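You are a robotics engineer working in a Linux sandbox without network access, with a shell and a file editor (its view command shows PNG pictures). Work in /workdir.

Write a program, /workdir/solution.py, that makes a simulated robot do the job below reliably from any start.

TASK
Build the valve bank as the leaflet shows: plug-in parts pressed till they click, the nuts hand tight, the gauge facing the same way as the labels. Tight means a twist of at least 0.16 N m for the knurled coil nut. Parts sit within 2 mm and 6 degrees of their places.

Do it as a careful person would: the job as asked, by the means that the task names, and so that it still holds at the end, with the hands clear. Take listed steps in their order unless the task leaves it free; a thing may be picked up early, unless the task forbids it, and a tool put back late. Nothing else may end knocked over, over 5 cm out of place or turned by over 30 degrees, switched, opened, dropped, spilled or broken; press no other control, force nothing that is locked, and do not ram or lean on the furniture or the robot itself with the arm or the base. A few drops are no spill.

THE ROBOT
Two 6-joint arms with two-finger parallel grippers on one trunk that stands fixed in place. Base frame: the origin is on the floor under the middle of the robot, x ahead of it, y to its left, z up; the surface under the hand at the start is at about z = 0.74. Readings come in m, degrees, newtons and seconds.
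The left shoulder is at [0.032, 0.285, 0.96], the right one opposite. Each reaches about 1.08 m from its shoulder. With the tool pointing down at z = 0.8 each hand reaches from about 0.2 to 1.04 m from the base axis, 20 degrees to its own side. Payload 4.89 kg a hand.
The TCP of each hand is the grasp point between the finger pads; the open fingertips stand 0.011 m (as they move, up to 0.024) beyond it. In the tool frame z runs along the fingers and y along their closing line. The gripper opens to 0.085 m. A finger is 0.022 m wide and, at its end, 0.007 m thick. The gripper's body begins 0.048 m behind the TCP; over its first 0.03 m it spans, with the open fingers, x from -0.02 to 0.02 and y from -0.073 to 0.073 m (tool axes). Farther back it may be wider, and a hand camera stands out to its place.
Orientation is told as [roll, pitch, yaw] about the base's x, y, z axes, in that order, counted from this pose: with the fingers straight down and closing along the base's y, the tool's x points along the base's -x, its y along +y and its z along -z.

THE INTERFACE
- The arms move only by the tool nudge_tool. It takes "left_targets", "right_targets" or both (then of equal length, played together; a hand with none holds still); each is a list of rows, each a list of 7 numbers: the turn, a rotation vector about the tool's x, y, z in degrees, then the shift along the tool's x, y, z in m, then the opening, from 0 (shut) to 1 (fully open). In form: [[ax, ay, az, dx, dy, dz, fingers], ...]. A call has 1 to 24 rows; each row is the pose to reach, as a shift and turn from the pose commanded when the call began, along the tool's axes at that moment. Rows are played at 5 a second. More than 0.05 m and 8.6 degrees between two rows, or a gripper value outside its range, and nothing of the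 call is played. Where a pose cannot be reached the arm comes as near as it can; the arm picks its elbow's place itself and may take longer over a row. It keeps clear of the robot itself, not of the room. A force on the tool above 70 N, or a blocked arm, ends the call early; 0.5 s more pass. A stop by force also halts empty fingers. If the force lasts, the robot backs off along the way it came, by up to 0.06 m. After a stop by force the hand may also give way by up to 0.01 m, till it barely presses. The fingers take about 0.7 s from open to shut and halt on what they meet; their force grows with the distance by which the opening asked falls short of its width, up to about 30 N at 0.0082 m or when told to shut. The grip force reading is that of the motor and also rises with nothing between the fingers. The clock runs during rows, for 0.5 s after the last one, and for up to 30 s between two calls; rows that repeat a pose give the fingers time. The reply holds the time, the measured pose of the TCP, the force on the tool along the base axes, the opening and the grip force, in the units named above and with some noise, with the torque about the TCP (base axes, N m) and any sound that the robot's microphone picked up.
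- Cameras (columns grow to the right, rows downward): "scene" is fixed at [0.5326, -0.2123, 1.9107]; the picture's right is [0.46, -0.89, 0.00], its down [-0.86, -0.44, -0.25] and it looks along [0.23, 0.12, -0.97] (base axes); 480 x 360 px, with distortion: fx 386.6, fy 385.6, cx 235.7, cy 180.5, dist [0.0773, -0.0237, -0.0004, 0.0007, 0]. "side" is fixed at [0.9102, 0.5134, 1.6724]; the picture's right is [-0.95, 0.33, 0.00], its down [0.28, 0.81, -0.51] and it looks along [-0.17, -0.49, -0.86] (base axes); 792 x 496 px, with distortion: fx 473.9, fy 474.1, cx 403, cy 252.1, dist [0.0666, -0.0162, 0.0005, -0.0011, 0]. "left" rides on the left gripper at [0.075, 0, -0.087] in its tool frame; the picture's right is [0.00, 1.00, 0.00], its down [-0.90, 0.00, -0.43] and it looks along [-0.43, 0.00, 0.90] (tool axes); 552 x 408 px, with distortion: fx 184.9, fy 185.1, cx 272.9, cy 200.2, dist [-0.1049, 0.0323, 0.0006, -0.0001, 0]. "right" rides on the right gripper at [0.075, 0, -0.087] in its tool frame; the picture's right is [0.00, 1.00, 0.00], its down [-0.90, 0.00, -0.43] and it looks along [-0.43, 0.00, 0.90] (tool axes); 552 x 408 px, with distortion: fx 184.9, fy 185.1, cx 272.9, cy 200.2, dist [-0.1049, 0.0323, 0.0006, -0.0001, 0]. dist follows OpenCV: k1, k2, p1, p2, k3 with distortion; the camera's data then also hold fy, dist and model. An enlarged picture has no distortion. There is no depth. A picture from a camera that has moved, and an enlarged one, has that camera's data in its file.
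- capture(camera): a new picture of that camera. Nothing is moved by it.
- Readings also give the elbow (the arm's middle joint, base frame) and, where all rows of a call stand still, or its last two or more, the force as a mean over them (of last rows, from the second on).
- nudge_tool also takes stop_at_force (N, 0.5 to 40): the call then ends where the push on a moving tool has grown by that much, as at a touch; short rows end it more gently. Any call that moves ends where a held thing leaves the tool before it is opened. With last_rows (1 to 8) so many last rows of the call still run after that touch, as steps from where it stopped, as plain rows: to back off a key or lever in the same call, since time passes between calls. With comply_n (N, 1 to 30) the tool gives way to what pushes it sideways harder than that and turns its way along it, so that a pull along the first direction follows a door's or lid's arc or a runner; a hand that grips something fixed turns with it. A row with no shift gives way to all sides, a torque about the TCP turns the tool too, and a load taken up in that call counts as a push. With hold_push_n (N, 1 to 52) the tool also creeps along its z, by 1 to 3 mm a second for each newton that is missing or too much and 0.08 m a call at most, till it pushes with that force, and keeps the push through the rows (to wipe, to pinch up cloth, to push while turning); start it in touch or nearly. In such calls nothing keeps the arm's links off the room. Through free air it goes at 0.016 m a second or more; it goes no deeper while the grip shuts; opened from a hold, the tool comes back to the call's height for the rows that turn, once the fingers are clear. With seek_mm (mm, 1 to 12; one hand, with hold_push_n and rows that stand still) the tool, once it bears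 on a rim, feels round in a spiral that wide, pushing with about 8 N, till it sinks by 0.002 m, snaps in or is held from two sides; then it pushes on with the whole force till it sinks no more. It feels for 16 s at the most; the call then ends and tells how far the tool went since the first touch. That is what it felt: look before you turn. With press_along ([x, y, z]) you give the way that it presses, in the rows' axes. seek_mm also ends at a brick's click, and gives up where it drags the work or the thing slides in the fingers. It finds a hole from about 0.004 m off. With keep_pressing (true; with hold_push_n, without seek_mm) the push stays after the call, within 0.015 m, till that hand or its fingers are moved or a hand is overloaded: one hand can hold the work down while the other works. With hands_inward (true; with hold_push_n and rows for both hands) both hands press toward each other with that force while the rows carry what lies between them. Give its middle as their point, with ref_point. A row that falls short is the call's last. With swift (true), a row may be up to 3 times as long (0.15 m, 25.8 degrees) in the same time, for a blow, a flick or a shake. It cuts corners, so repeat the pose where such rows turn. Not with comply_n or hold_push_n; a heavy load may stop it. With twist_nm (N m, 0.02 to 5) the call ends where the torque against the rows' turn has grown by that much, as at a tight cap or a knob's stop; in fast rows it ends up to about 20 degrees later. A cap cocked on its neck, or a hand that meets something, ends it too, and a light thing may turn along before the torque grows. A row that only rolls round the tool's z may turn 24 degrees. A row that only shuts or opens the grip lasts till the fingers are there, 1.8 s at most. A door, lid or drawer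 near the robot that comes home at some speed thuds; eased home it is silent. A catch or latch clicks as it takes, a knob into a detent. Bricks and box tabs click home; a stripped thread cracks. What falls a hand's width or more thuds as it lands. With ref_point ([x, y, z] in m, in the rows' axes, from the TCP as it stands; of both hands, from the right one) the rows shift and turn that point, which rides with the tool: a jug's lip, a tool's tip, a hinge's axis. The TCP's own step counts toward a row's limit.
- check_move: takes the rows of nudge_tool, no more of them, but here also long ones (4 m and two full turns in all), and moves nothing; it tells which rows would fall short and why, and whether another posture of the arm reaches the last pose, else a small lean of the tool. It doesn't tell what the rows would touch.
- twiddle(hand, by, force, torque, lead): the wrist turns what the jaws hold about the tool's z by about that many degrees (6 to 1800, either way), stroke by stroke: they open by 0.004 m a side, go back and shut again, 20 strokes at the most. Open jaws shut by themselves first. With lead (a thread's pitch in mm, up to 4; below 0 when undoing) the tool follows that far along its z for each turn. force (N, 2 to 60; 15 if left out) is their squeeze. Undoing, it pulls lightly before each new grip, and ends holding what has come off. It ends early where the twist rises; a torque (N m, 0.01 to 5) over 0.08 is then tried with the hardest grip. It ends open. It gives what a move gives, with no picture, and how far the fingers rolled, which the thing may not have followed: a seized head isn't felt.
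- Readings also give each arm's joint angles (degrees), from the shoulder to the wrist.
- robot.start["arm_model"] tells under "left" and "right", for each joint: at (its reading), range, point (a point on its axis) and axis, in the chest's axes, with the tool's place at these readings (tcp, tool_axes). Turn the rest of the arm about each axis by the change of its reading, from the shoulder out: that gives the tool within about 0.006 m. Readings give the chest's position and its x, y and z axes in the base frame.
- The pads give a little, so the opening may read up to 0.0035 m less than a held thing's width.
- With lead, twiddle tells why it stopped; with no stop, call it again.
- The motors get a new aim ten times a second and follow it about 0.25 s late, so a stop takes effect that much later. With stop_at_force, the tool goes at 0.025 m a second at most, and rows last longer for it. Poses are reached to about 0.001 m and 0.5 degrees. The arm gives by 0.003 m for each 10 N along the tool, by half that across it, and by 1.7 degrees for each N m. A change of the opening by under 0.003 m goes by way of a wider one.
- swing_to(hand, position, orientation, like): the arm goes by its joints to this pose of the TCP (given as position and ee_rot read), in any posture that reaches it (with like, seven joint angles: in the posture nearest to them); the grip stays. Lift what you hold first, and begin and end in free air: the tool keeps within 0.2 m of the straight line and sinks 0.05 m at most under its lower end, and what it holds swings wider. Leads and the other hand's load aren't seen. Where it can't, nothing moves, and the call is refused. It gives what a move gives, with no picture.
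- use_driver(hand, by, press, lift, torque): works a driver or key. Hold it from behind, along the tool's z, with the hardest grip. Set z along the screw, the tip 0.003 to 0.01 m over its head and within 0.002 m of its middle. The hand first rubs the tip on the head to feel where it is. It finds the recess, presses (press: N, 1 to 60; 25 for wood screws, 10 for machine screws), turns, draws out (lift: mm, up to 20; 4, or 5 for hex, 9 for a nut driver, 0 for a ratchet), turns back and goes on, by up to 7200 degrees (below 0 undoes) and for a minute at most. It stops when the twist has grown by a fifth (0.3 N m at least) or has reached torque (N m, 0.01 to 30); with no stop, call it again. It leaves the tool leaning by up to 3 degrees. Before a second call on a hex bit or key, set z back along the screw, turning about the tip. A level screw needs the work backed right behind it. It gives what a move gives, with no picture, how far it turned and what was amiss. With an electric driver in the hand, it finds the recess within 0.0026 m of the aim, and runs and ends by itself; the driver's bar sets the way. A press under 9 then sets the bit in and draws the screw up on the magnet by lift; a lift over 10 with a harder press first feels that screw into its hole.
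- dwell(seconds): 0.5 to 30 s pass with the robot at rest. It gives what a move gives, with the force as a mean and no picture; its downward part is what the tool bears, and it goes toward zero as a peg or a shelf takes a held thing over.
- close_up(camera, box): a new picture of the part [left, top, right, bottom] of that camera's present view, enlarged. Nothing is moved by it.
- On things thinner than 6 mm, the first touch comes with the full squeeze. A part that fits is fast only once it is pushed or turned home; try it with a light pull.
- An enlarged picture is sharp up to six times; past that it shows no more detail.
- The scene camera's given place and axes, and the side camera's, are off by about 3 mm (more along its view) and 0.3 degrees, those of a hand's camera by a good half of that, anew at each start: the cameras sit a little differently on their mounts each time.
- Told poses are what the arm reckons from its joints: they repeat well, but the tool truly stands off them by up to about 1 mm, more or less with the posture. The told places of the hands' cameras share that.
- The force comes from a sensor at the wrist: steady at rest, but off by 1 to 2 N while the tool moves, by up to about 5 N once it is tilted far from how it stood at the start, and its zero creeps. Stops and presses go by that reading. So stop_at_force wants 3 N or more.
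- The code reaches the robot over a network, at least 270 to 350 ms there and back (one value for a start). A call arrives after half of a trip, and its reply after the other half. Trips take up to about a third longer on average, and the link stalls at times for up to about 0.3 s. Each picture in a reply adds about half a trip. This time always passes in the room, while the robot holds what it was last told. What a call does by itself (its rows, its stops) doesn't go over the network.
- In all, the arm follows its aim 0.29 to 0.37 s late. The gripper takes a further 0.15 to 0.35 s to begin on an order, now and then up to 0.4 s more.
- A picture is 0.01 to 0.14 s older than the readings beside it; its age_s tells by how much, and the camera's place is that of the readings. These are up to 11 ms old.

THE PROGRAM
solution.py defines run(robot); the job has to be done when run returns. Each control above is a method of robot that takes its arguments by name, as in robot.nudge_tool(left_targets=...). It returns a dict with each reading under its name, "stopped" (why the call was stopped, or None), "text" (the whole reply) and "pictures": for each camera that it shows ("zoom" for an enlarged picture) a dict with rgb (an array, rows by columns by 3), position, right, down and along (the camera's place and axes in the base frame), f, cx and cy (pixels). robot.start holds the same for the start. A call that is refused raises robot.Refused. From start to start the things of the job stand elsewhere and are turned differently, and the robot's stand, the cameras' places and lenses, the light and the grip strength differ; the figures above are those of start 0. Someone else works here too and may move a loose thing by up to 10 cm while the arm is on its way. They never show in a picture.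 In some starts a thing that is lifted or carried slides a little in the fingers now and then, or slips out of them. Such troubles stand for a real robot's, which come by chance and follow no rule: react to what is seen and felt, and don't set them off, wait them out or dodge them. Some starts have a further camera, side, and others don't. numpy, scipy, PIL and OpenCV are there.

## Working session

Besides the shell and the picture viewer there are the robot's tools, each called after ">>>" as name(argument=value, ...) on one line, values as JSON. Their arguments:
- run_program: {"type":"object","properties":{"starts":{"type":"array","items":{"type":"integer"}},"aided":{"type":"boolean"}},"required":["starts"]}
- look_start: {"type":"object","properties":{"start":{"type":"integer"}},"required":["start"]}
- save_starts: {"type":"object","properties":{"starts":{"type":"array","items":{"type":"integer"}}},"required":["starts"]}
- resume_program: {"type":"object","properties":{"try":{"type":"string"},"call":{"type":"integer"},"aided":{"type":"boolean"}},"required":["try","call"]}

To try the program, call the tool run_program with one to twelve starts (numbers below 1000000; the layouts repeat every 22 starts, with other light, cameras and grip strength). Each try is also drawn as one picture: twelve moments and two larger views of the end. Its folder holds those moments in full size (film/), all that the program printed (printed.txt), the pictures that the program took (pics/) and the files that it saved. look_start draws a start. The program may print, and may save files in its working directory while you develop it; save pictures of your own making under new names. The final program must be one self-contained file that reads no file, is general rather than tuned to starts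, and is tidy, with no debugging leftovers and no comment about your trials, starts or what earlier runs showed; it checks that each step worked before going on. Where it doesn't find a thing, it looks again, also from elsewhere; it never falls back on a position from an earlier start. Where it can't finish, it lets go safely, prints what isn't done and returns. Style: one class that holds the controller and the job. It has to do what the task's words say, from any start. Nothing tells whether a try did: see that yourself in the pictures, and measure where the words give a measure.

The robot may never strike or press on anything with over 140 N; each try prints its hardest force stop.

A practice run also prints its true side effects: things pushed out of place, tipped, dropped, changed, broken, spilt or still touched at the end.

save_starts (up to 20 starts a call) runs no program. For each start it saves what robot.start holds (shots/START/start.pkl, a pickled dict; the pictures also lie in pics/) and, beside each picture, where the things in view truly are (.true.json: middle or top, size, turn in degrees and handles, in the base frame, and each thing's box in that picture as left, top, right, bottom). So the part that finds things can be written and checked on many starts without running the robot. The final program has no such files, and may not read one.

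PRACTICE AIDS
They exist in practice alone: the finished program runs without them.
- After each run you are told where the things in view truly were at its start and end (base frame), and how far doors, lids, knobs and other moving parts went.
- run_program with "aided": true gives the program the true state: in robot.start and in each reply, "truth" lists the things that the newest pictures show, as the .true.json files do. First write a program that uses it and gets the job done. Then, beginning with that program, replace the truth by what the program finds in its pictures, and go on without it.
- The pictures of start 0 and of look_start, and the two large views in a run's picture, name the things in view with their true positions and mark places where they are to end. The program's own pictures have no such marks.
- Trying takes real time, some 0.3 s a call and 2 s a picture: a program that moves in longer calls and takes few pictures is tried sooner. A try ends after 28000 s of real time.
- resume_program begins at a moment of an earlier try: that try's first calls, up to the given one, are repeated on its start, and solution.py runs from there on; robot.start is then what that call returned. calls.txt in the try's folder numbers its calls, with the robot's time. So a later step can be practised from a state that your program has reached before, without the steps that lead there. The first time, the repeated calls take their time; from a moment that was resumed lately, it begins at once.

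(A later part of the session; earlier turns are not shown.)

```bash
cd /workdir; cat src/a_geom.py src/b_shapes.py src/c_arm.py src/c_kinds.py
```

```text
"""Builds the valve bank of the leaflet: gaskets, valves, blanking block, coils, nuts, silencers, coupling, gauge.

Lengths are in metres and angles in degrees, except that shapes are drawn in millimetres. A pose is a 4 x 4 matrix.
"""
import re
from collections import Counter
from contextlib import suppress
from functools import lru_cache, partial
from itertools import product
from types import SimpleNamespace as Record

import cv2
import numpy as np
from scipy.spatial import ConvexHull
from scipy.spatial.transform import Rotation

MM = 1e-3
X, Y, Z = np.eye(3)


# ---------------------------------------------------------------- poses

def shift(x=0.0, y=0.0, z=0.0):
    pose = np.eye(4)
    pose[:3, 3] = x, y, z
    return pose


def turn(axis, degrees=1):
    pose = np.eye(4)
    pose[:3, :3] = Rotation.from_rotvec(np.asarray(axis, float) * degrees, degrees=True).as_matrix()
    return pose


def frame(y, z, origin=(0, 0, 0)):
    """The pose with this z axis whose y axis is as near to y as it can be."""
    pose = shift(*origin)
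    x = unit(np.cross(y, z))
    pose[:3, :3] = np.stack([x, np.cross(unit(z), x), unit(z)], 1)
    return pose


def inverse(pose):
    back = np.eye(4)
    back[:3, :3] = pose[:3, :3].T
    back[:3, 3] = -pose[:3, :3].T @ pose[:3, 3]
    return back


def carry(pose, points):
    return points @ pose[:3, :3].T + pose[:3, 3]


def moved(pose, offset):
    return shift(*offset) @ pose


def turned(pose, rotation, about=None):
    """The pose turned by a rotation vector in base axes about a point, by default its own origin."""
    about = pose[:3, 3] if about is None else about
    return shift(*about) @ turn(rotation) @ shift(*-about) @ pose


def rotation_between(a, b):
    """The rotation vector in base axes that turns pose a like pose b."""
    return Rotation.from_matrix(b[:3, :3] @ a[:3, :3].T).as_rotvec(degrees=True)


def blend(a, b, share):
    return moved(turned(a, rotation_between(a, b) * share), (b - a)[:3, 3] * share)


def heading(vector):
    return np.degrees(np.arctan2(vector[..., 1], vector[..., 0]))


def toward(degrees):
    return np.array([np.cos(np.radians(degrees)), np.sin(np.radians(degrees)), 0])


def wrap(degrees, period=360):
    return (degrees + period / 2) % period - period / 2


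def length(vector):
    return np.linalg.norm(vector, axis=-1)


def unit(vector):
    return np.asarray(vector) / (length(vector)[..., None] + 1e-12)


def angle_of(cosine):
    return np.degrees(np.arccos(np.clip(cosine, -1, 1)))


# ---------------------------------------------------------------- shapes

def circle(radius, z, x=0, y=0, sides=32):
    angle = np.linspace(0, 2 * np.pi, sides, endpoint=False)
    return np.stack([x + radius * np.cos(angle), y + radius * np.sin(angle), np.full(sides, z)], 1)


def rectangle(half_x, half_y, z, x=0, y=0, radius=0):
    angles = np.radians([0, 30, 60, 90] if radius else [0])
    return np.array([(x + sx * (half_x - radius) + radius * np.cos(angle + k * np.pi / 2),
                      y + sy * (half_y - radius) + radius * np.sin(angle + k * np.pi / 2), z)
                     for k, (sx, sy) in enumerate([(1, 1), (-1, 1), (-1, -1), (1, -1)]) for angle in angles])


def lathe(*profile, x=0, y=0, sides=32):
    return np.vstack([circle(radius, z, x, y, sides) for radius, z in profile])


def slab(half_x, half_y, low, high, radius=0, bevel=0):
    levels = [(bevel, low), (0, low + bevel), (0, high - bevel), (bevel, high)]
    return np.vstack([rectangle(half_x - cut, half_y - cut, z, radius=max(radius - cut, 0)) for cut, z in levels])


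def box(xs, ys, zs):
    return np.array(list(product(xs, ys, zs)), float)


def along_x(corners, z):
    """Lays a solid that was drawn along z along x, at the height z."""
    return corners[:, [2, 0, 1]] + [0, 0, z]


def edge_samples(corners, hull):
    """Ends, face normals and sharpness of each edge of a convex solid."""
    normals = hull.equations[:, :3]
    return [(*corners[np.intersect1d(hull.simplices[face], hull.simplices[other])], normals[face], normals[other],
             normals[face] @ normals[other] < 0.3)
            for face, others in enumerate(hull.neighbors) for other in others[others > face]
            if normals[face] @ normals[other] < 0.9999]


def skin_samples(corners, hull, spacing):
    """Evenly spread points on a convex solid, each followed by the normal there."""
    samples = []
    for face, plane in zip(corners[hull.simplices], hull.equations):
        steps = int(length(face - np.roll(face, 1, 0)).max() / spacing * 1.5) + 1
        shares = np.array([(a, b, steps - a - b) for a in range(steps + 1) for b in range(steps + 1 - a)]) / steps
        samples.append(np.hstack([shares @ face, np.tile(plane[:3], (len(shares), 1))]))
    samples = np.vstack(samples)
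    return samples[np.unique(np.round(samples[:, :3] / spacing), axis=0, return_index=True)[1]]


def shape(*solids, marks=(), bores=(), spacing=1.0):
    """A rigid thing made of (colour, corners) convex solids, with samples of its edges and skin.

    marks are flat outlines that show on it, bores the places of its holes along z.
    """
    made = Record(colours=[colour for colour, _ in solids], corners=[], planes=[],
                  bores=np.reshape(bores, (-1, 2)) * MM)
    edges, skin = [], []
    for number, (_, corners) in enumerate(solids):
        hull = ConvexHull(corners)
        made.corners.append(corners[hull.vertices] * MM)
        made.planes.append(np.unique(hull.equations.round(5), axis=0) * [1, 1, 1, MM])
        edges += edge_samples(corners, hull)
        skin.append(np.pad(skin_samples(corners, hull, 2.5 * spacing), ((0, 0), (0, 1)), constant_values=number))
    for outline in marks:
        normal = unit(np.cross(outline[1] - outline[0], outline[2] - outline[1]))
        edges += [(a, b, normal, normal, True) for a, b in zip(outline, np.roll(outline, -1, 0))]
    samples = []
    for a, b, first, second, sharp in edges:
        count = int(np.ceil(length(b - a) / spacing))
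        samples += [(*(a + (b - a) * (k + 0.5) / count) * MM, *unit(b - a), *first, *second, sharp,
                     length(b - a) / count / spacing) for k in range(count)]
    samples, skin = np.array(samples), np.vstack(skin)
    made.points, made.tangents, made.first, made.second = np.split(samples[:, :12], 4, axis=1)
    made.sharp, made.weights = samples[:, 12] > 0, samples[:, 13]
    skin = skin[depth_in(made, skin[:, :3] * MM + skin[:, 3:6] * 0.2 * MM) < 0]
    made.skin, made.normals, made.solid = skin[:, :3] * MM, skin[:, 3:6], skin[:, 6].astype(int)
    made.hull = np.vstack(made.corners)
    made.middle = (made.hull.min(0) + made.hull.max(0)) / 2
    made.radius = length(made.hull - made.middle).max()
    return made


def depth_in(form, points):
    """How deep the points lie inside the shape; below zero outside."""
    return -np.min([(points @ planes[:, :3].T + planes[:, 3]).max(-1) for planes in form.planes], 0)


def hides(form, points, eye, margin):
    """Which points lie behind the shape, grown by the margin, as seen from the eye, all in the shape's frame."""
    hidden = np.zeros(len(points), bool)
    for planes in form.planes:
        if (planes[:, :3] @ eye + planes[:, 3]).max() < 0.01:
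            continue
        depth = points @ planes[:, :3].T + planes[:, 3] - margin
        rate = (eye - points) @ planes[:, :3].T
        crossing = -depth / np.where(np.abs(rate) < 1e-12, 1e-12, rate)
        enters = np.where(rate < 0, crossing, 0).max(1)
        leaves = np.where(rate >= 0, crossing, 1).min(1)
        hidden |= np.maximum(enters, 0) < np.minimum(leaves, 1)
    return hidden


# ---------------------------------------------------------------- the things of the job

STEM = ("brass", lathe((2.9, 0), (3.9, 1.2), (3.9, 11)))
STATIONS = {"red": 87, "blue": 29, "green": -29, "dark": -87}
PORTS = [(22, -148), (-22, -148), (-24, 146), (18, 146)]
PINS = [(-14, 0), (14, 0)]


def manifold_shape():
    pins = [(x, y) for x, _ in PINS for y in STATIONS.values()]
    labels = [(colour, box((-43.5, -36.5), (y - 17, y + 17), (0, 0.1))) for colour, y in STATIONS.items()]
    plates = [(colour, box((-45.1, -45), (y - 20, y + 20), (-19.5, -6.7))) for colour, y in STATIONS.items()]
    return shape(("metal", slab(45, 180, -26, 0, 4, 0.9)), *labels, *plates,
                 *[("brass", lathe((3.9, 0), (3.9, 9.5), (2.6, 11), x=x, y=y, sides=24)) for x, y in pins],
                 marks=[circle(1.85, 11, x, y, 16) for x, y in pins], bores=PORTS, spacing=1.5)


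def valve_shape(colour):
    fittings = [("brass", along_x(lathe((6.3, side * a), (6.3, side * b), sides=6)[:, [1, 0, 2]], 15))
                for side in (-1, 1) for a, b in ((26, 29), (32.5, 36))]
    return shape((colour, slab(26, 15, 0, 26, 2, 0.6)), ("metal", lathe((5, 26), (5, 55))),
                 ("metal", lathe((4, 55), (4, 65.5), (2.8, 67))), *fittings, bores=PINS)


TABLE = 0.74
MANIFOLD = manifold_shape()
RACK = shape(("wood", slab(35, 110, 0, 8)),
             *[("wood", box((-27, 27), (y - 8, y + 8), (8, 17))) for y in (-84, -28, 28, 84)], spacing=2)
RACK.weights[RACK.points[:, 2] > 8.01 * MM] = 1e-6  # The gaskets cover its ribs.
HOLDER = shape(("wood", slab(65, 90, 0, 18, 3)), spacing=2)
LEAFLET = shape(("white", np.array([(x, y, z) for y in (-210, 210) for x, z in ((0, 0), (160, 0), (160, 268))])),
                spacing=4)
SHAPES = {
    "gasket": shape(("orange", slab(27, 16, 0, 3, 4)), bores=PINS,
                    marks=[circle(4.63, z, x, sides=24)[::way] for x, _ in PINS for z, way in ((3, 1), (0, -1))]),
    **{colour + " valve": valve_shape(colour) for colour in ("red", "blue", "green")},
    "blanking block": shape(("dark", slab(26, 15, 0, 16, 2, 0.6)), bores=PINS,
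                            marks=[circle(radius, z, x, sides=16)[::way] for x, _ in PINS
                                   for radius, z, way in ((3, 16, 1), (4.6, 0, -1))]),
    "coil": shape(("dark", lathe((15, 0), (16, 1), (16, 8.5))), ("metal", lathe((16.15, 8.5), (16.15, 21))),
                  ("dark", lathe((16, 21), (16, 29), (15, 30))), bores=[(0, 0)]),
    "nut": shape(("yellow", lathe((12.55, 0), (13.15, 0.6), (13.15, 11.4), (12.55, 12))), bores=[(0, 0)],
                 marks=[circle(5.4, 12), circle(5.4, 0)[::-1]]),
    "silencer": shape(STEM, ("brass", lathe((9.1, 11), (9.1, 18), sides=6)),
                      ("orange", lathe((7.45, 18), (7.45, 30.2), (5.1, 42), (4.1, 43)))),
    "coupling": shape(STEM, ("brass", lathe((9.3, 11), (9.3, 19.7), sides=6)),
                      ("metal", lathe((7.15, 19.7), (7.15, 32))), ("red", lathe((7, 32), (7, 35.7))),
                      marks=[circle(3.1, 35.7)]),
    "gauge": shape(STEM, ("brass", lathe((7, 11), (7, 22), sides=6)),
                   ("dark", along_x(lathe((19.1, -8.1), (20.9, -6.6), (20.9, 13), (20.3, 13.7)), 42)),
                   ("white", along_x(lathe((18.6, -8.3), (18.6, -8.1)), 42))),
}


# ---------------------------------------------------------------- the arms and grippers

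SIDES = {"left": 1, "right": -1}
DOWN = np.diag([-1.0, 1, -1, 1])
CAMERA = shift(0.0751, 0, -0.0874) @ turn(Y, -25.52) @ turn(Z, 90)
FULL_GAP = 0.0853
SHOULDER = np.array([0.06, 0.42, 0.96])
UPPER_ARM, FOREARM, WRIST_ASIDE, WRIST_AHEAD, WRIST_TO_TCP = 0.425, 0.392, 0.134, 0.1, 0.242


def tip_reach(gap):
    """How far the fingertips stand beyond the TCP at this opening."""
    return np.sqrt(0.0575 ** 2 - (0.037 - (FULL_GAP - gap) / 2) ** 2) - 0.0332


def pad_solids(gap):
    inner, tip = gap / 2 / MM, tip_reach(gap) / MM
    corner = [(5.9 + 5.1 * np.cos(angle), tip - 5.1 + 5.1 * np.sin(angle)) for angle in np.linspace(0, np.pi / 2, 5)]
    outline = [(way * x, z) for way in (-1, 1) for x, z in [(11, tip - 37.4), *corner]]
    return [("dark", np.array([(x, side * y, z) for y in (inner, inner + 6.55) for x, z in outline]))
            for side in (-1, 1)]


@lru_cache(maxsize=None)
def gripper(gap_mm):
    """The gripper with its camera, in the tool frame."""
    inner, tip = gap_mm / 2, tip_reach(gap_mm * MM) / MM
    elbow_y, elbow_z = np.interp(gap_mm, (0, 34, 85), (55, 61, 66)), np.interp(gap_mm, (0, 34, 85), (-66, -74, -90))
    finger = [(11, [(inner, tip), (inner + 7, tip), (inner, tip - 38), (inner + 7, tip - 38)]),
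              (8, [(inner + 7, tip - 5), (inner + 12.5, tip - 8), (inner + 7, tip - 40), (inner + 13.5, tip - 40)]),
              (13.5, [(inner + 7, tip - 38), (inner + 28, tip - 46), (inner + 32, tip - 52), (inner + 7, tip - 54),
                      (elbow_y + 7, elbow_z + 3), (elbow_y + 5, elbow_z - 7), (30, -90)]),
              (19.5, [(inner + 1, tip - 41), (inner + 12, tip - 39), (inner + 14, tip - 47), (7, -80), (19, -86)])]
    solids = [np.array([(x, side * y, z) for x in (-half, half) for y, z in outline])
              for half, outline in finger for side in (-1, 1)]
    solids += [np.vstack([box((-16, 16), (-21, 21), (-48,)), box((-20, 20), (-42, 42), (-78, -98))]),
               lathe((38, -96), (40, -200), sides=12), box((-58, -30), (-19, 19), (-82, -126)),
               np.array([(x, y, z) for y in (-22, 22) for x, z in ((65, -92), (87, -82), (100, -108), (77, -120))]),
               box((36, 70), (-8, 8), (-102, -129))]
    return shape(*[("dark", corners) for corners in solids], spacing=2.8)


def posture(hand, poses):
    """How the arm stands for each of the tool poses, with its elbow up."""
    side = SIDES[hand]
    shoulder = SHOULDER * [1, side, 1]
    axis = poses[..., :3, 2]
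    wrist = poses[..., :3, 3] - WRIST_TO_TCP * axis
    away = wrist - shoulder
    swing = np.radians(heading(away)) + side * np.arcsin(np.minimum(WRIST_ASIDE / length(away[..., :2]), 1))
    ahead = np.stack([np.cos(swing), np.sin(swing), np.zeros_like(swing)], -1)
    aside = np.cross(Z, ahead)
    outward = unit(np.cross(axis, aside))
    reach = wrist - WRIST_AHEAD * outward - shoulder
    span = np.hypot((reach * ahead).sum(-1), reach[..., 2])
    bend = angle_of((span ** 2 - UPPER_ARM ** 2 - FOREARM ** 2) / (2 * UPPER_ARM * FOREARM))
    rise = np.arctan2(reach[..., 2], (reach * ahead).sum(-1)) + np.radians(bend) * FOREARM / (UPPER_ARM + FOREARM)
    elbow = shoulder + UPPER_ARM * (np.cos(rise)[..., None] * ahead + np.sin(rise)[..., None] * Z)
    roll = np.degrees(np.arctan2((poses[..., :3, 1] * outward).sum(-1), -(poses[..., :3, 0] * outward).sum(-1)))
    return Record(bend=bend, roll=roll, lean=90 - angle_of((axis * aside).sum(-1)), wrist=wrist, outward=outward,
                  knuckle=shoulder + reach, outer=side * aside, elbow=elbow, ahead=ahead)


def reachable(hand, poses, least_bend=14):
    arm = posture(hand, poses)
    return (arm.bend > least_bend) & (arm.bend < 150) & (np.abs(arm.roll) < 170) & (np.abs(arm.lean) < 62)


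def with_roll(hand, pose, roll):
    """The pose rolled about the tool's axis till the arm's last joint stands at this angle."""
    return pose @ turn(Z, roll - posture(hand, pose).roll)


# ---------------------------------------------------------------- how the parts lie and how they are held

def grips(closings, width, point, reach, leans, cost=0, aside=0, approach=-Z, sink=0):
    """Ways to hold a part, as tool poses in its frame.

    The fingers close along one of the closings on the point and reach so far beyond it. They come along the approach,
    leaning about the closing line; a leaning finger's lower corner is moved aside, toward the point. With sink, they
    go so much deeper if they can, till they brush what the part lies on.
    """
    made = []
    for closing, lean in product([way * closing for closing in closings for way in (1, -1)],
                                 sorted({way * lean for lean in leans for way in (1, -1)})):
        centre = frame(closing, approach if abs(closing @ approach) < 0.9 else X, point * MM) @ turn(Y, lean)
        offset = shift(aside * MM * np.clip(lean / 20, -1, 1), 0, reach * MM - tip_reach(width * MM))
        made.append(Record(pose=centre @ offset, centre=centre, width=width * MM, cost=cost, sink=sink * MM))
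    return made


def spare_grips(kind):
    """Grips from all sides on each span of a part, for when it lies so that the usual ones won't do."""
    points = np.vstack([SHAPES[kind].skin, SHAPES[kind].points])
    for (closings, width, point), aside in product(KINDS[kind].spans, (0, 4, -4, 7, -7)):
        for grip in grips(closings, width, point, 4.5, LEANS_ALL_ROUND, 1.5 + abs(aside) / 7, aside):
            x, y, z = carry(inverse(grip.pose), points).T
            grip.width = 2 * np.abs(y[(np.abs(x) < 0.012) & (z < tip_reach(grip.width) + MM)]).max()
            if grip.width < (width + 4.5) * MM:
                yield grip


def squared(pose, grip):
    """A part's pose in the tool frame once the closing fingers have centred it and set it square between them."""
    centre = inverse(grip.pose) @ grip.centre
    error = inverse(centre) @ pose @ grip.centre
    kept = shift(error[0, 3], 0, error[2, 3]) @ turn(Y, rotation_between(np.eye(4), error)[1])
    return centre @ kept @ inverse(grip.centre)


def gasket_grips():
    """The fingers reach a little past a gasket's underside, or go down till they brush what it lies on."""
    made = []
    for closing, width, point, cost in [(Y, 32, 0 * X, 0), (X, 54, 0 * X, 0.4), (Y, 32, 15 * X, 0.6),
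                                        (Y, 32, -15 * X, 0.6), (X, 54, 9 * Y, 0.8), (X, 54, -9 * Y, 0.8)]:
        made += grips([closing], width, point + 4.1 * Z, 5.1, LEANS, cost, 5.9)
        for lean in LEANS[:5]:
            corner = toward(lean) @ (5.1, 11 - 5.9 * min(lean / 20, 1), 0)
            made += grips([closing], width, point + (corner + 0.6) * Z, 5.1, [lean], cost + 1.5 + lean / 20, 5.9,
                          sink=corner - 3.9)
    return made


def block_grips():
    spans = [(Y, 30, 0 * X, 0), (X, 52, 0 * X, 0), (Y, 30, 17 * X, 1), (Y, 30, -17 * X, 1),
             (X, 52, 9 * Y, 1), (X, 52, -9 * Y, 1)]
    return [grip for closing, width, point, cost in spans
            for grip in grips([closing], width, point + 9 * Z, 5, LEANS + (135, 180), cost, 6)]


def valve_grips():
    return (grips([Y], 30, 19 * Z, 7, LEANS) + grips([Y], 30, 22 * Z, 6, LEANS[:3], 0.15)
            + grips([Y], 30, 13 * Z, 7, (90,), 0.5) + grips([X], 72, 15 * Z, 6, LEANS + (90,), 1)
            + grips(ROUND, 10, 45 * Z, 6, LEANS, 1.6))


def stem_grips(width, height):
    return (grips(ROUND, width, height * Z, 7, LEANS[:3]) + grips(ROUND, width, height * Z, 5, LEANS[3:5])
            + grips(ROUND, width, (height + 1) * Z, 4, LEANS[5:], 0.3)
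            + grips(ROUND, width, (height + 2) * Z, 4.5, (36, 45, 135), 0.4, -6.5)
            + grips(ROUND, width, (height + 3.5) * Z, 4.5, (90,), 0.6))


def gauge_grips():
    diameters = [turn(X, slope)[:3, 1] for slope in (0, 15, -15, 25, -25, 35, -35)]
    return (grips(diameters, 41.8, DIAL, 5, (0, 12, 24, 36, 45, 54), approach=X)
            + grips(diameters, 41.8, DIAL, 5, (0, 24, 36, 45, 54), approach=-X)
            + grips([X], 21.8, DIAL, 8, LEANS + (65, 90))
            + grips([Z], 62.9, 31.4 * Z, 6, (0, 12, 24, 36, 45), 0.5, approach=X))


def nut_grips(closings, leans, face=1):
    return grips(closings, NUT_WIDTH / MM, (6 + 1.5 * face) * Z, 4.5, leans, aside=6.5, approach=-face * Z)


def rim_grips(face):
    """Slanting grips with which a nut can be set down on a face as well as on its rim."""
    return grips(ROUND, NUT_WIDTH / MM, (6 + 4.5 * face) * Z, 3.5, (36, 45, 54), 0.5, 1.5, approach=-face * Z)


def kind_of_part(paints, rests, symmetry, entry, top, ways, spans, clicks=True, reversible=False):
    """What the job needs to know of a kind of part.

    rests: each side on which it may lie, with the angle after which it looks the same again as it turns on the bench.
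    symmetry: that angle at its seat. entry: how high above its seat it begins to go on. top: the height of its top
    and the opening of the fingers that press on it. ways: its usual grips. spans: the closings, width and point of
    each place where the fingers can close on it. A reversible part looks the same either way up.
    """
    return Record(paints=paints, rests=rests, symmetry=symmetry, entry=entry * MM, top=top, grips=ways, spans=spans,
                  clicks=clicks, reversible=reversible)


ROUND = [toward(angle) for angle in range(0, 180, 15)]
LEANS = (0, 6, 12, 20, 28, 36, 45, 54)
LEANS_ALL_ROUND = (0, 12, 24, 36, 45, 54, 66, 78, 90, 102, 114, 126, 135, 144, 156, 168, 180)
STANDS, FLAT, LIES = (-Z, 1), (-Z, 180), (Y, 360)
NUT_WIDTH, DIAL = 26 * MM, 2.8 * X + 42 * Z
KINDS = {
    "gasket": kind_of_part(["orange"], [FLAT], 180, 11, (3, 16), gasket_grips(), [], clicks=False, reversible=True),
    **{colour + " valve": kind_of_part(
        [colour], [FLAT, LIES], 180, 8, (26, 14), valve_grips(),
        [([X], 72, 15 * Z), (ROUND[::2], 10, 45 * Z), *[([Y], 30, x * X + 18 * Z) for x in (-16, 0, 16)],
         *[([Z], 26, x * X + 13 * Z) for x in (-19, 19)]]) for colour in ("red", "blue", "green")},
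    "blanking block": kind_of_part(
        ["dark"], [FLAT, LIES, (X, 360)], 180, 8, (16, 0), block_grips(),
        [*[([X], 52, y * Y + 8 * Z) for y in (-7, 0, 7)],
         *[([closing], width, x * X + 8 * Z) for closing, width in ((Y, 30), (Z, 16)) for x in (-16, 0, 16)]]),
    "coil": kind_of_part(
        ["dark"], [STANDS, LIES], 15, 41, (30, 14), grips(ROUND, 32, 18 * Z, 7, LEANS),
        [(ROUND, 32, 20 * Z), ([Z], 30, 15 * Z)], clicks=False, reversible=True),
    "nut": kind_of_part(
        ["yellow"], [STANDS, LIES], 15, 11, (12, 8),
        [grip for face in (1, -1) for grip in nut_grips(ROUND, LEANS, face) + rim_grips(face)],
        [(ROUND, 26, 8.5 * Z), ([Z], 12, 6 * Z)], clicks=False, reversible=True),
    "silencer": kind_of_part(
        ["orange"], [STANDS, LIES], 60, 11, (43, 0), stem_grips(14.9, 27),
        [(ROUND, 14.9, 28 * Z), ([Z], 43, 21.5 * Z)]),
    "coupling": kind_of_part(
        ["red"], [STANDS, LIES, (Z, 1)], 60, 11, (35.7, 0), stem_grips(14.7, 28.5),
        [(ROUND, 14.7, 29.5 * Z), (ROUND[::2], 16.1, 17.5 * Z), ([Z], 35.7, 17.85 * Z)]),
    "gauge": kind_of_part(
        ["white", "dark"], [(X, 360), (-X, 360), ((0, 0.91, -0.42), 360), ((0, -0.91, -0.42), 360)], 360, 11, (62.9, 0),
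        gauge_grips(), [([X], 21.8, DIAL), ([turn(X, slope)[:3, 1] for slope in range(-45, 46, 15)], 41.8, DIAL),
                        ([Z], 62.9, 31.4 * Z)]),
}
STEPS = [(kind, shift(x * MM, y * MM, z * MM) @ turn(Z, yaw)) for kinds, places, z, yaw in [
    (["gasket"] * 4, [(0, y) for y in STATIONS.values()], 0, 0),
    (["red valve", "blue valve", "green valve", "blanking block"], [(0, y) for y in STATIONS.values()], 3, 0),
    (["coil"] * 3, [(0, y) for y in STATIONS.values()], 29, 0),
    (["nut"] * 3, [(0, y) for y in STATIONS.values()], 59, 0),
    (["silencer", "silencer", "coupling"], PORTS[:3], -11, 30),
    (["gauge"], PORTS[3:], -11, 0)] for kind, (x, y) in zip(kinds, places)]


def topmost(step):
    """The steps up to this one whose parts lie on top and can pass a push on to a latch, the nearest to it first."""
    tops = {tuple(seat[:2, 3]): number for number, (kind, seat) in enumerate(STEPS[:step + 1]) if kind != "gasket"}
    return sorted(tops.values(), key=lambda number: length((STEPS[number][1] - STEPS[step][1])[:2, 3]))
```

```bash
cd /workdir; cat src/d_view.py src/e_find.py
```

```text
# ---------------------------------------------------------------- pictures

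def camera_pose(picture):
    return frame(picture["down"], picture["along"], picture["position"])


def make_view(picture, pose):
    """An enlarged picture, which has no distortion, taken from the pose."""
    rgb = np.asarray(picture["rgb"])
    tone = cv2.GaussianBlur(np.log(rgb.astype(np.float32) + 40), (0, 0), 0.8)
    brightness = tone.mean(2, keepdims=True)
    return Record(pose=pose, eye=pose[:3, 3], rgb=rgb, size=np.array(rgb.shape[1::-1]), blockers=[],
                  focal=np.array([picture["f"], picture.get("fy", picture["f"])]),
                  centre=np.array([picture["cx"], picture["cy"]]), tone=0.8 * brightness + 2.2 * (tone - brightness))


def project(view, points):
    local = (points - view.pose[:3, 3]) @ view.pose[:3, :3]
    return local[..., :2] / np.maximum(local[..., 2:], MM) * view.focal + view.centre


def in_picture(view, pixels, border=0):
    return ((pixels >= border) & (pixels < view.size - 1 - border)).all(-1)


def unblocked(view, points, margin=1.2 * MM):
    clear = np.ones(len(points), bool)
    for form, pose in view.blockers:
        back = inverse(pose)
        clear &= ~hides(form, carry(back, points), carry(back, view.eye), margin)
    return clear


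def model_edges(view, form, pose):
    """The shape's outlines and sharp edges as they would show: points, pixels, normals in the picture, weights."""
    eye = carry(inverse(pose), view.eye)
    sight = eye - form.points
    first, second = (form.first * sight).sum(1) > 0, (form.second * sight).sum(1) > 0
    index = np.flatnonzero((first != second) | (first & form.sharp))
    index = index[in_picture(view, project(view, carry(pose, form.points[index])), 4)]
    index = index[~hides(form, form.points[index], eye, -0.15 * MM)]
    index = index[unblocked(view, carry(pose, form.points[index]))]
    points = carry(pose, form.points[index])
    pixels = project(view, points)
    along = project(view, points + form.tangents[index] @ pose[:3, :3].T * 1e-4) - pixels
    across_sight = length(np.cross(form.tangents[index], unit(sight[index])))
    return points, pixels, unit(along[:, ::-1] * [1, -1]), form.weights[index] * across_sight


def picture_edges(view, pixels, normals, reach):
    """How far along each normal the picture's nearest clear edge lies, and how much it counts (0 to 1)."""
    steps = np.arange(-int(reach) - 3, int(reach) + 4)
    line = pixels[:, None] + steps[:, None] * normals[:, None]
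    side = normals[:, None, ::-1] * [1, -1]
    profile = sum(cv2.remap(view.tone, (line + k * side).astype(np.float32), None, cv2.INTER_LINEAR,
                            borderMode=cv2.BORDER_REPLICATE) for k in (-1.5, 0, 1.5)) / 3
    slope = length(profile[:, 2:] - profile[:, :-2]) / 2
    a, b, c = slope[:, :-2], slope[:, 1:-1], slope[:, 2:]
    merit = np.where((b >= a) & (b > c), b * np.exp(-0.5 * (steps[2:-2] / reach) ** 2), 0)
    best = merit.argmax(1)
    a, b, c, merit = (values[np.arange(len(best)), best] for values in (a, b, c, merit))
    offset = steps[2:-2][best] + np.clip(0.5 * (a - c) / np.minimum(a - 2 * b + c, -1e-6), -0.5, 0.5)
    return offset, np.clip((np.where(merit > 0, b, 0) - 0.02) / 0.05, 0, 1)


def best_of(fits):
    """Of (pose, merit) pairs, the one with the highest merit."""
    return max(fits, key=lambda found: found[1])


def fit(views, form, pose, spread, axes=np.eye(4), reaches=(10, 6, 4, 3, 2, 2)):
    """Moves the pose till the shape's edges lie on those of the pictures.

    spread is how far it may be off along and about the given axes (mm and degrees). Returns the pose and the share
    of its edges that were found.
    """
    freedom = np.kron(np.eye(2), axes[:3, :3].T) * np.array(spread, float)[:, None]
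    total, share = np.zeros(6), 0.0
    for reach in reaches:
        pivot = carry(pose, form.middle)
        rates, offsets, strengths, weights = [], [], [], []
        for view in views:
            points, pixels, normals, weight = model_edges(view, form, pose)
            if len(points):
                motion = freedom[:, None, :3] * MM + np.cross(np.radians(freedom[:, None, 3:]), points - pivot)
                rates.append(((project(view, points + motion * 1e-3) - pixels) * normals).sum(-1).T * 1e3)
                offset, strength = picture_edges(view, pixels, normals, reach)
                offsets.append(offset), strengths.append(strength), weights.append(weight)
        if not rates:
            return pose, 0.0
        rates, offsets, strengths, weights = map(np.concatenate, (rates, offsets, strengths, weights))
        step = np.zeros(6)
        for _ in range(6):
            trust = weights * strengths / (1 + ((offsets - rates @ step) / (reach / 3)) ** 2) / (2 * reach)
            step = np.linalg.solve(rates.T @ (rates * trust[:, None]) + np.eye(6), rates.T @ (trust * offsets) - total)
        total += step
        change = step @ freedom
        pose = moved(turned(pose, change[3:], pivot), change[:3] * MM)
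        share = (weights * np.sqrt(strengths) * (np.abs(offsets - rates @ step) < 1.5)).sum() / weights.sum()
    return pose, share


def true_mount(views):
    """How a camera truly sits on its gripper, from views of the open finger pads."""
    views = [Record(**{**vars(view), "pose": CAMERA, "eye": CAMERA[:3, 3], "blockers": []}) for view in views]
    pads, spread = shape(*pad_solids(FULL_GAP), spacing=0.5), (2, 2, 2, 0.15, 0.15, 0.15)
    starts = np.array(list(product((-3, 0, 3), (-3, -1.5, 0, 1.5, 3), (-4, 0, 4)))) * MM
    pose, _ = best_of(fit(views, pads, shift(*start), spread, reaches=(14, 10, 6, 4, 3, 2, 2)) for start in starts)
    return inverse(pose) @ CAMERA


# ---------------------------------------------------------------- telling things by colour and outline

HUES = {"wood": (22, 38, 0.3), "red": (-15, 12, 0.45), "orange": (12, 29, 0.6), "brass": (38, 50, 0.35),
        "yellow": (50, 66, 0.42), "green": (100, 160, 0.45), "blue": (223, 250, 0.45)}
PAINT = {name: number for number, name in enumerate(["hidden", "metal", "bench", "white", "dark", *HUES])}


def bench_colour(views):
    """The colour that one camera gives the grey bench, which fills most of its views."""
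    pixels = np.vstack([view.rgb[::4, ::4].reshape(-1, 3) for view in views]).astype(float) + 1
    tints = pixels / pixels.mean(1, keepdims=True)
    return np.median(pixels[length(tints - np.median(tints, 0)) < 0.06], 0)


def paints(view, bench):
    """The number of the paint in each pixel."""
    balanced = cv2.GaussianBlur((view.rgb / bench).astype(np.float32), (0, 0), 0.8)
    hue, saturation, value = cv2.split(cv2.cvtColor(balanced, cv2.COLOR_RGB2HSV))
    found = np.select([value < 0.58, saturation > 0.3, value > 1.33, value > 0.68],
                      [PAINT[name] for name in ("dark", "metal", "white", "bench")], PAINT["metal"]).astype(np.uint8)
    for name, (low, high, least) in HUES.items():
        dimmest = 0.45 if name == "wood" else 0.3
        found[((hue - low) % 360 < high - low) & (saturation > least) & (value > dimmest)] = PAINT[name]
    for form, pose in view.blockers:
        found[silhouette(view, form, pose, 3)] = PAINT["hidden"]
    return found


def render(view, form, pose, corner=(0, 0), size=None):
    """The paints of a shape as the view would show them, in a window of the picture."""
    canvas = np.zeros(tuple(view.size if size is None else size)[::-1], np.uint8)
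    solids = [carry(pose, corners) for corners in form.corners]
    for number in np.argsort([-length(corners.mean(0) - view.eye) for corners in solids]):
        if ((solids[number] - view.eye) @ view.pose[:3, 2]).min() > 0.01:
            outline = cv2.convexHull(((project(view, solids[number]) - corner) * 16).astype(np.int32))
            cv2.fillConvexPoly(canvas, outline, PAINT[form.colours[number]], shift=4)
    return canvas


def grown(mask, pixels):
    disc = cv2.getStructuringElement(cv2.MORPH_ELLIPSE, (2 * abs(pixels) + 1,) * 2)
    return (cv2.dilate if pixels > 0 else cv2.erode)(mask.astype(np.uint8), disc) > 0


def silhouette(view, form, pose, margin=0):
    return grown(render(view, form, pose), margin)


def on_level(view, pixels, height):
    """Where the pixels' lines of sight meet a level plane."""
    rays = ((pixels - view.centre) / view.focal) @ view.pose[:3, :2].T + view.pose[:3, 2]
    return view.eye + rays * (height - view.eye[2]) / np.minimum(rays[..., 2:], -1e-3)


def match(view, paint, form, pose, leeway=(0, 0)):
    """Slides the shape over its level, by up to so many pixels, to where the paints suit it best.

    Returns that pose and how well they suit, up to 1.
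    """
    middle = carry(pose, form.middle)
    rim = int(max(2, 3 * MM * view.focal[0] / ((middle - view.eye) @ view.pose[:3, 2])))
    outline = project(view, carry(pose, form.hull))
    corner = np.floor(outline.min(0)).astype(int) - rim - 2
    size = np.minimum(np.ceil(outline.max(0)).astype(int) + rim + 3 - corner, 2 * view.size)
    drawn = render(view, form, pose, corner, size)
    outside = ~grown(drawn, 1)
    leeway = np.array(leeway, int)
    window = cv2.warpAffine(paint, np.hstack([np.eye(2), (leeway - corner)[:, None]]), tuple(size + 2 * leeway),
                            flags=cv2.INTER_NEAREST, borderValue=PAINT["metal"])
    numbers, areas = np.unique(drawn[drawn > PAINT["metal"]], return_counts=True)
    weights = np.zeros(len(PAINT))
    weights[numbers] = areas ** -0.3 / (areas ** 0.7).sum()
    layers = [(0.4 * (window == PAINT["hidden"]) - 0.3 * (window == PAINT["bench"]), weights[drawn])]
    for number in numbers:
        halo = grown(drawn == number, rim + 1) & outside
        layers.append((window == number, weights[number] * ((drawn == number) - 0.6 * halo)))
    merit = sum(cv2.matchTemplate(np.float32(seen), np.float32(wanted), cv2.TM_CCORR) for seen, wanted in layers)
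    _, best, _, where = cv2.minMaxLoc(merit)
    place = on_level(view, project(view, middle) + where - leeway, middle[2])
    return moved(pose, place - middle), best


def resting(form, down, place, yaw=0):
    """The shape's pose with this side down and its middle above the place."""
    up = -unit(down)
    pose = turn(Z, yaw) @ inverse(frame(Y if abs(up[1]) < 0.7 else Z, up))
    return moved(pose, place - [*carry(pose, form.middle)[:2], carry(pose, form.hull)[:, 2].min()])


def mosaic(views, height):
    """The paints of all views laid out on a level, and a view from far above that shows them so."""
    plan = Record(pose=frame(-X, -Z, (0.88, -0.15, height + 20)), size=np.array([640, 320]), focal=np.full(2, 8000.0))
    plan.eye, plan.centre = plan.pose[:3, 3], plan.size / 2
    points = on_level(plan, np.indices(plan.size).T.astype(float), height)
    paint, nearest = np.full(points.shape[:2], PAINT["metal"], np.uint8), np.full(points.shape[:2], np.inf)
    for view in views:
        seen = cv2.remap(view.paint, project(view, points).astype(np.float32), None, cv2.INTER_NEAREST)
        distance = np.where(seen > 0, length(points - view.eye), np.inf)
        paint, nearest = np.where(distance < nearest, seen, paint), np.minimum(distance, nearest)
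    return plan, paint


def showing(views, form, pose, share=0.9):
    """The views that show at least that share of the shape."""
    outline = carry(pose, form.hull)
    return [view for view in views if in_picture(view, project(view, outline), 3).mean() > share
            and unblocked(view, outline[::7]).mean() > 0.7]


def find_fixture(views, form, base, level, yaws):
    """The pose of a large thing whose origin is at the height base and whose paints lie near the level."""
    plan, paint = mosaic(views, level)
    if "wood" in form.colours:
        paint[paint == PAINT["orange"]] = PAINT["wood"]
    start = shift(*plan.eye[:2], base)
    pose, suits = best_of(match(plan, paint, form, start @ turn(Z, yaw), plan.size / 2) for yaw in yaws)
    pose, share = fit(views, form, pose, (8, 8, 0, 0, 0, 4), reaches=(12, 8, 6, 4, 3, 2))
    return pose if suits > 0.25 and share > 0.35 else None


def follow_fixture(views, form, pose):
    """The pose of a loose wooden fixture, which is sought afresh if it doesn't show where it was."""
    views = showing(views, form, pose, 0.3)
    if not views or fit(views, form, pose, (1, 1, 0, 0, 0, 0.5), reaches=(3, 2))[1] > 0.35:
        return pose
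    found = find_fixture(views, form, TABLE, TABLE + 0.015, range(-90, 90, 6))
    return pose if found is None else found


def find_leaflet(views, manifold):
    """The leaflet's pose, from the long white edge on which it stands."""
    plan, paint = mosaic(views, TABLE)
    white = np.float32((paint == PAINT["white"]) & ~silhouette(plan, MANIFOLD, manifold, 10))
    strip, found = shape(("white", box((0, 20), (-210, 210), (0, 1))), spacing=20), []
    for yaw in range(-45, 46, 2):
        pose = shift(*plan.eye[:2], TABLE) @ turn(Z, yaw)
        behind, before = (render(plan, strip, pose @ shift(x), plan.centre - 100, (200, 200)) > 0 for x in (0, -0.02))
        _, best, _, where = cv2.minMaxLoc(cv2.filter2D(white, -1, np.float32(behind) - before, borderType=0))
        found.append((best / behind.sum(), yaw, on_level(plan, np.array(where), TABLE)))
    suits, yaw, place = max(found, key=lambda entry: entry[0])
    pose, share = fit(views, LEAFLET, shift(*place) @ turn(Z, yaw), (5, 20, 0, 0, 0, 2), reaches=(20, 12, 8, 6, 4, 3))
    return pose if suits > 0.2 and share > 0.35 else None


def unexplained(view, things):
    """The view's paints, with those hidden that these things account for."""
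    paint = view.paint.copy()
    for form, pose in things:
        drawn = render(view, form, pose)
        for number in np.unique(drawn[drawn > 0]):
            shown = PAINT["white"] if number == PAINT["metal"] else number
            paint[grown(drawn == number, 4) & (paint == shown)] = PAINT["metal"]
        if form is LEAFLET:
            paint[grown(drawn, 3)] = PAINT["hidden"]
    return np.where(paint == PAINT["wood"], np.uint8(PAINT["orange"]), paint)


def patches(view, paint, name):
    """The middle of each patch of one paint that may belong to a part, and how far it spreads, in pixels."""
    per_mm = MM * view.focal[0] / (view.eye[2] - TABLE)
    core = grown(paint == PAINT[name], -max(1, round((5 if name in ("dark", "white") else 1) * per_mm)))
    _, _, boxes, middles = cv2.connectedComponentsWithStats(core.astype(np.uint8))
    return [(middle, max(width, height) / 2) for (_, _, width, height, area), middle in zip(boxes[1:], middles[1:])
            if area > 6 * per_mm ** 2 and max(width, height) < 130 * per_mm]


def standing_places(view, pixel, supports):
    """Where a part that shows in the pixel may stand: on the table or on one of the (shape, pose) supports."""
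    places = []
    for form, pose in supports:
        level = carry(pose, form.corners[-1 if form is RACK else 0])[:, 2].max()
        place = on_level(view, pixel, level + 0.008)
        if depth_in(form, carry(inverse(pose), np.array([*place[:2], level - 0.013]))) > -0.006:
            places.append(place - [0, 0, 0.008])
    return places + [on_level(view, pixel, TABLE + 0.012) - [0, 0, 0.012]]


def shows_other_face(view, pose):
    """Whether the blanking block shows its black holes where this pose has its screws, or the other way round."""
    facing = unit(view.eye - pose[:3, 3]) @ pose[:3, 2]

    def brightness(radius):
        points = carry(pose, np.vstack([circle(radius, 16 * (facing > 0), x) for x, _ in PINS]) * MM)
        return np.median(cv2.remap(view.tone, np.float32([project(view, points)]), None, cv2.INTER_LINEAR).mean(-1))

    return abs(facing) > 0.5 and (brightness(7.5) - brightness(2) > 0.16) == (facing > 0)


def loose_part(kind, pose, tumbled=False, merit=1.0, one_way=False):
    """A part that isn't fitted yet. A tumbled one doesn't rest squarely on the bench or on a fixture.

    Of a one-way part it is known which face must be up, though both look alike.
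    """
    return Record(kind=kind, pose=pose, tumbled=tumbled, merit=merit, one_way=one_way, examined=False, accessible=False)


def things_of(parts):
    return [(SHAPES[part.kind], part.pose) for part in parts]


def among(views, things, form, pose):
    """The views, knowing which of the (shape, pose) things may stand in front of this shape."""
    distances = [length(carry(place, other.middle) - carry(pose, form.middle)) for other, place in things]
    near = [(other, place) for (other, place), distance in zip(things, distances)
            if 0.012 * (other is form) < distance < form.radius + other.radius + 0.08]
    return [Record(**{**vars(view), "blockers": view.blockers + near}) for view in views]


def judge(views, things, kind, pose, tumbled):
    """Fits a part to the views that show it. Its merit tells how well both its edges and its paints suit them."""
    form = SHAPES[kind]
    views = among(showing(views, form, pose), things, form, pose)
    spread = (3, 3, 3, 10, 10, 10) if tumbled else (3, 3, 0, 0, 0, 8)
    pose, share = fit(views, form, pose, spread, reaches=(12, 10) * tumbled + (8, 6, 4, 3, 2))
    suits = np.mean([match(view, view.loose, form, pose, (1, 1))[1] for view in views] or [0])
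    doubt = np.interp(len(views), (2, 4), (0.62, 0.88)) if tumbled else 1
    return loose_part(kind, pose, tumbled, share ** 1.5 * max(suits, 0) ** 0.5 * doubt)


def resting_guesses(view, kind, supports):
    """The resting poses of this kind of part that suit the view's patches of paint best."""
    form = SHAPES[kind]
    for middle, spread in [patch for name in KINDS[kind].paints for patch in patches(view, view.loose, name)]:
        for place, (down, period) in product(standing_places(view, middle, supports), KINDS[kind].rests):
            leeway = [min(spread, 40) + form.radius * view.focal[0] / length(place - view.eye)] * 2
            pose, suits = best_of(match(view, view.loose, form, resting(form, down, place, yaw), leeway)
                                  for yaw in range(0, period, 15))
            if suits > 0.3:
                yield pose


def sightings(views, paint):
    """The few points above the bench at which several views show most of a paint that nothing accounts for."""
    points = np.mgrid[0.5:1.2:0.006, -0.9:0.6:0.006, TABLE:TABLE + 0.125:0.006].reshape(3, -1).T
    total, most = np.zeros((2, len(points)))
    for view in views:
        blur = 7 * MM * view.focal[0] / (view.eye[2] - TABLE)
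        shown = cv2.GaussianBlur(np.float32(view.loose == PAINT[paint]), (0, 0), blur)
        pixels = project(view, points)
        columns, rows = np.clip(pixels, 0, view.size - 1).astype(int).T
        votes = shown[rows, columns] * in_picture(view, pixels)
        total, most = total + votes, np.maximum(most, votes)
    agreed = total - most
    for _ in range(3):
        if agreed.max() > 0.1:
            point = points[agreed.argmax()]
            agreed[length(points - point) < 0.035] = 0
            yield point


def attitudes(kind):
    """Turns, some 20 degrees apart, that cover all the ways in which this kind of part can look different."""
    heights = np.linspace(1, -1, 110)
    ups = [np.sqrt(1 - height ** 2) * toward(137.5 * number) + height * Z for number, height in enumerate(heights)
           if height > -0.1 or not KINDS[kind].reversible]
    return [frame(X + 0.01 * Y, up) @ turn(Z, spin) for up in ups
            for spin in (range(0, KINDS[kind].symmetry, 20) if KINDS[kind].symmetry > 60 else [0])]


def tumbled_guesses(views, kind):
    """The poses of this kind of part, turned in any way, that suit the paints in several views best."""
    form, paints_seen = SHAPES[kind], KINDS[kind].paints[-1]
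    painted = form.skin[np.array(form.colours)[form.solid] == paints_seen].mean(0)
    for point in sightings(views, paints_seen):
        near = [view for view in views if in_picture(view, project(view, point), 20)]
        near = sorted(near, key=lambda view: length(view.eye - point))[:5]
        found = []
        for attitude in attitudes(kind):
            pose = shift(*point) @ attitude @ shift(*-painted)
            middle, suits = carry(pose, form.middle), 0
            weight, pull = 0.02 * np.eye(3), np.zeros(3)
            for view in near:
                leeway = [0.014 * view.focal[0] / length(point - view.eye)] * 2
                slid, merit = match(view, view.loose, form, pose, leeway)
                sight = unit(middle - view.eye)
                across = (np.eye(3) - np.outer(sight, sight)) * max(merit, 0) ** 2
                weight, pull, suits = weight + across, pull + across @ (slid - pose)[:3, 3], suits + merit
            found.append((moved(pose, np.linalg.solve(weight, pull)), suits))
        yield from (pose for pose, _ in sorted(found, key=lambda entry: -entry[1])[:10])


def overlap(a, b):
    """How deep two (shape, pose) things reach into each other outside their holes."""
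    distance = length(carry(a[1], a[0].middle) - carry(b[1], b[0].middle))
    if not 8 * MM < distance < a[0].radius + b[0].radius:
        return np.inf if distance <= 8 * MM else 0

    def solid(form, points):
        return (length(points[:, None, :2] - form.bores) > 7 * MM).all(1)

    depths = [0]
    for (form, pose), (other, place) in ((a, b), (b, a)):
        points = carry(inverse(pose) @ place, other.skin[solid(other, other.skin)])
        depths.append(depth_in(form, points[solid(form, points)]).max(initial=0))
    return max(depths)


def possible(part, others):
    """Whether a part keeps out of the bench and of the other (shape, pose) things, and doesn't lie under a fixture."""
    form, depth = SHAPES[part.kind], (3 if part.tumbled else 1.4) * MM
    above = carry(part.pose, form.middle) + 4 * MM * Z
    return carry(part.pose, form.hull)[:, 2].min() > TABLE - depth and all(
        overlap((form, part.pose), (other, pose)) < depth
        and not (other is MANIFOLD and depth_in(other, carry(inverse(pose), above)) > 0 and above[2] < TABLE + 0.012)
        for other, pose in others)


def distinct(kind, poses):
    """The poses without those that look much like an earlier one."""
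    hull, kept = SHAPES[kind].hull, []
    for pose in poses:
        points = carry(pose, hull)
        if all(length(points[::len(hull) // 12, None] - other).min(1).max() > 2 * MM for other in kept):
            kept.append(points)
            yield pose


def propped(part):
    """The poses that a part which seems to lie flat would have if it were propped up on one side."""
    form = SHAPES[part.kind]
    middle = carry(part.pose, form.middle)
    return [part.pose] + [moved(turned(part.pose, 16 * toward(angle), middle), Z * rise * MM)
                          for angle, rise in product(range(0, 360, 60), (0, 6))]


def spot(views, wanted, fixed, hints=()):
    """Finds loose parts, at most those in the list of wanted kinds, around and on the fixed (shape, pose) things.

    Those that show clearly at rest are taken first, then the others are sought in all attitudes. hints are parts as
    they were last known.
    """
    supports = [thing for thing in fixed if any(thing[0] is form for form in (MANIFOLD, RACK, HOLDER))]
    parts, wanted = [], list(wanted)
    for least in (0.62, 0.28):
        things, found = fixed + things_of(parts), []
        for view in views:
            view.loose = unexplained(view, things)
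        for kind in sorted(set(wanted)):
            guesses = [pose for view in views for pose in resting_guesses(view, kind, supports)]
            at_rest = [judge(views, things, kind, pose, False) for pose in distinct(kind, guesses)]
            found += at_rest
            found += [judge(views, things, kind, part.pose, part.tumbled) for part in hints if part.kind == kind]
            if least < 0.5:
                guesses = [pose for part in sorted(at_rest, key=lambda part: -part.merit)[:2] for pose in propped(part)]
                guesses += tumbled_guesses(views, kind)
                found += [judge(views, things, kind, pose, True) for pose in distinct(kind, guesses)]
        for part in sorted(found, key=lambda part: -part.merit - 0.03 * part.pose[2, 2] * (not part.tumbled)):
            if part.merit > least and part.kind in wanted and possible(part, fixed + things_of(parts)):
                parts.append(part)
                wanted.remove(part.kind)
    return parts
```

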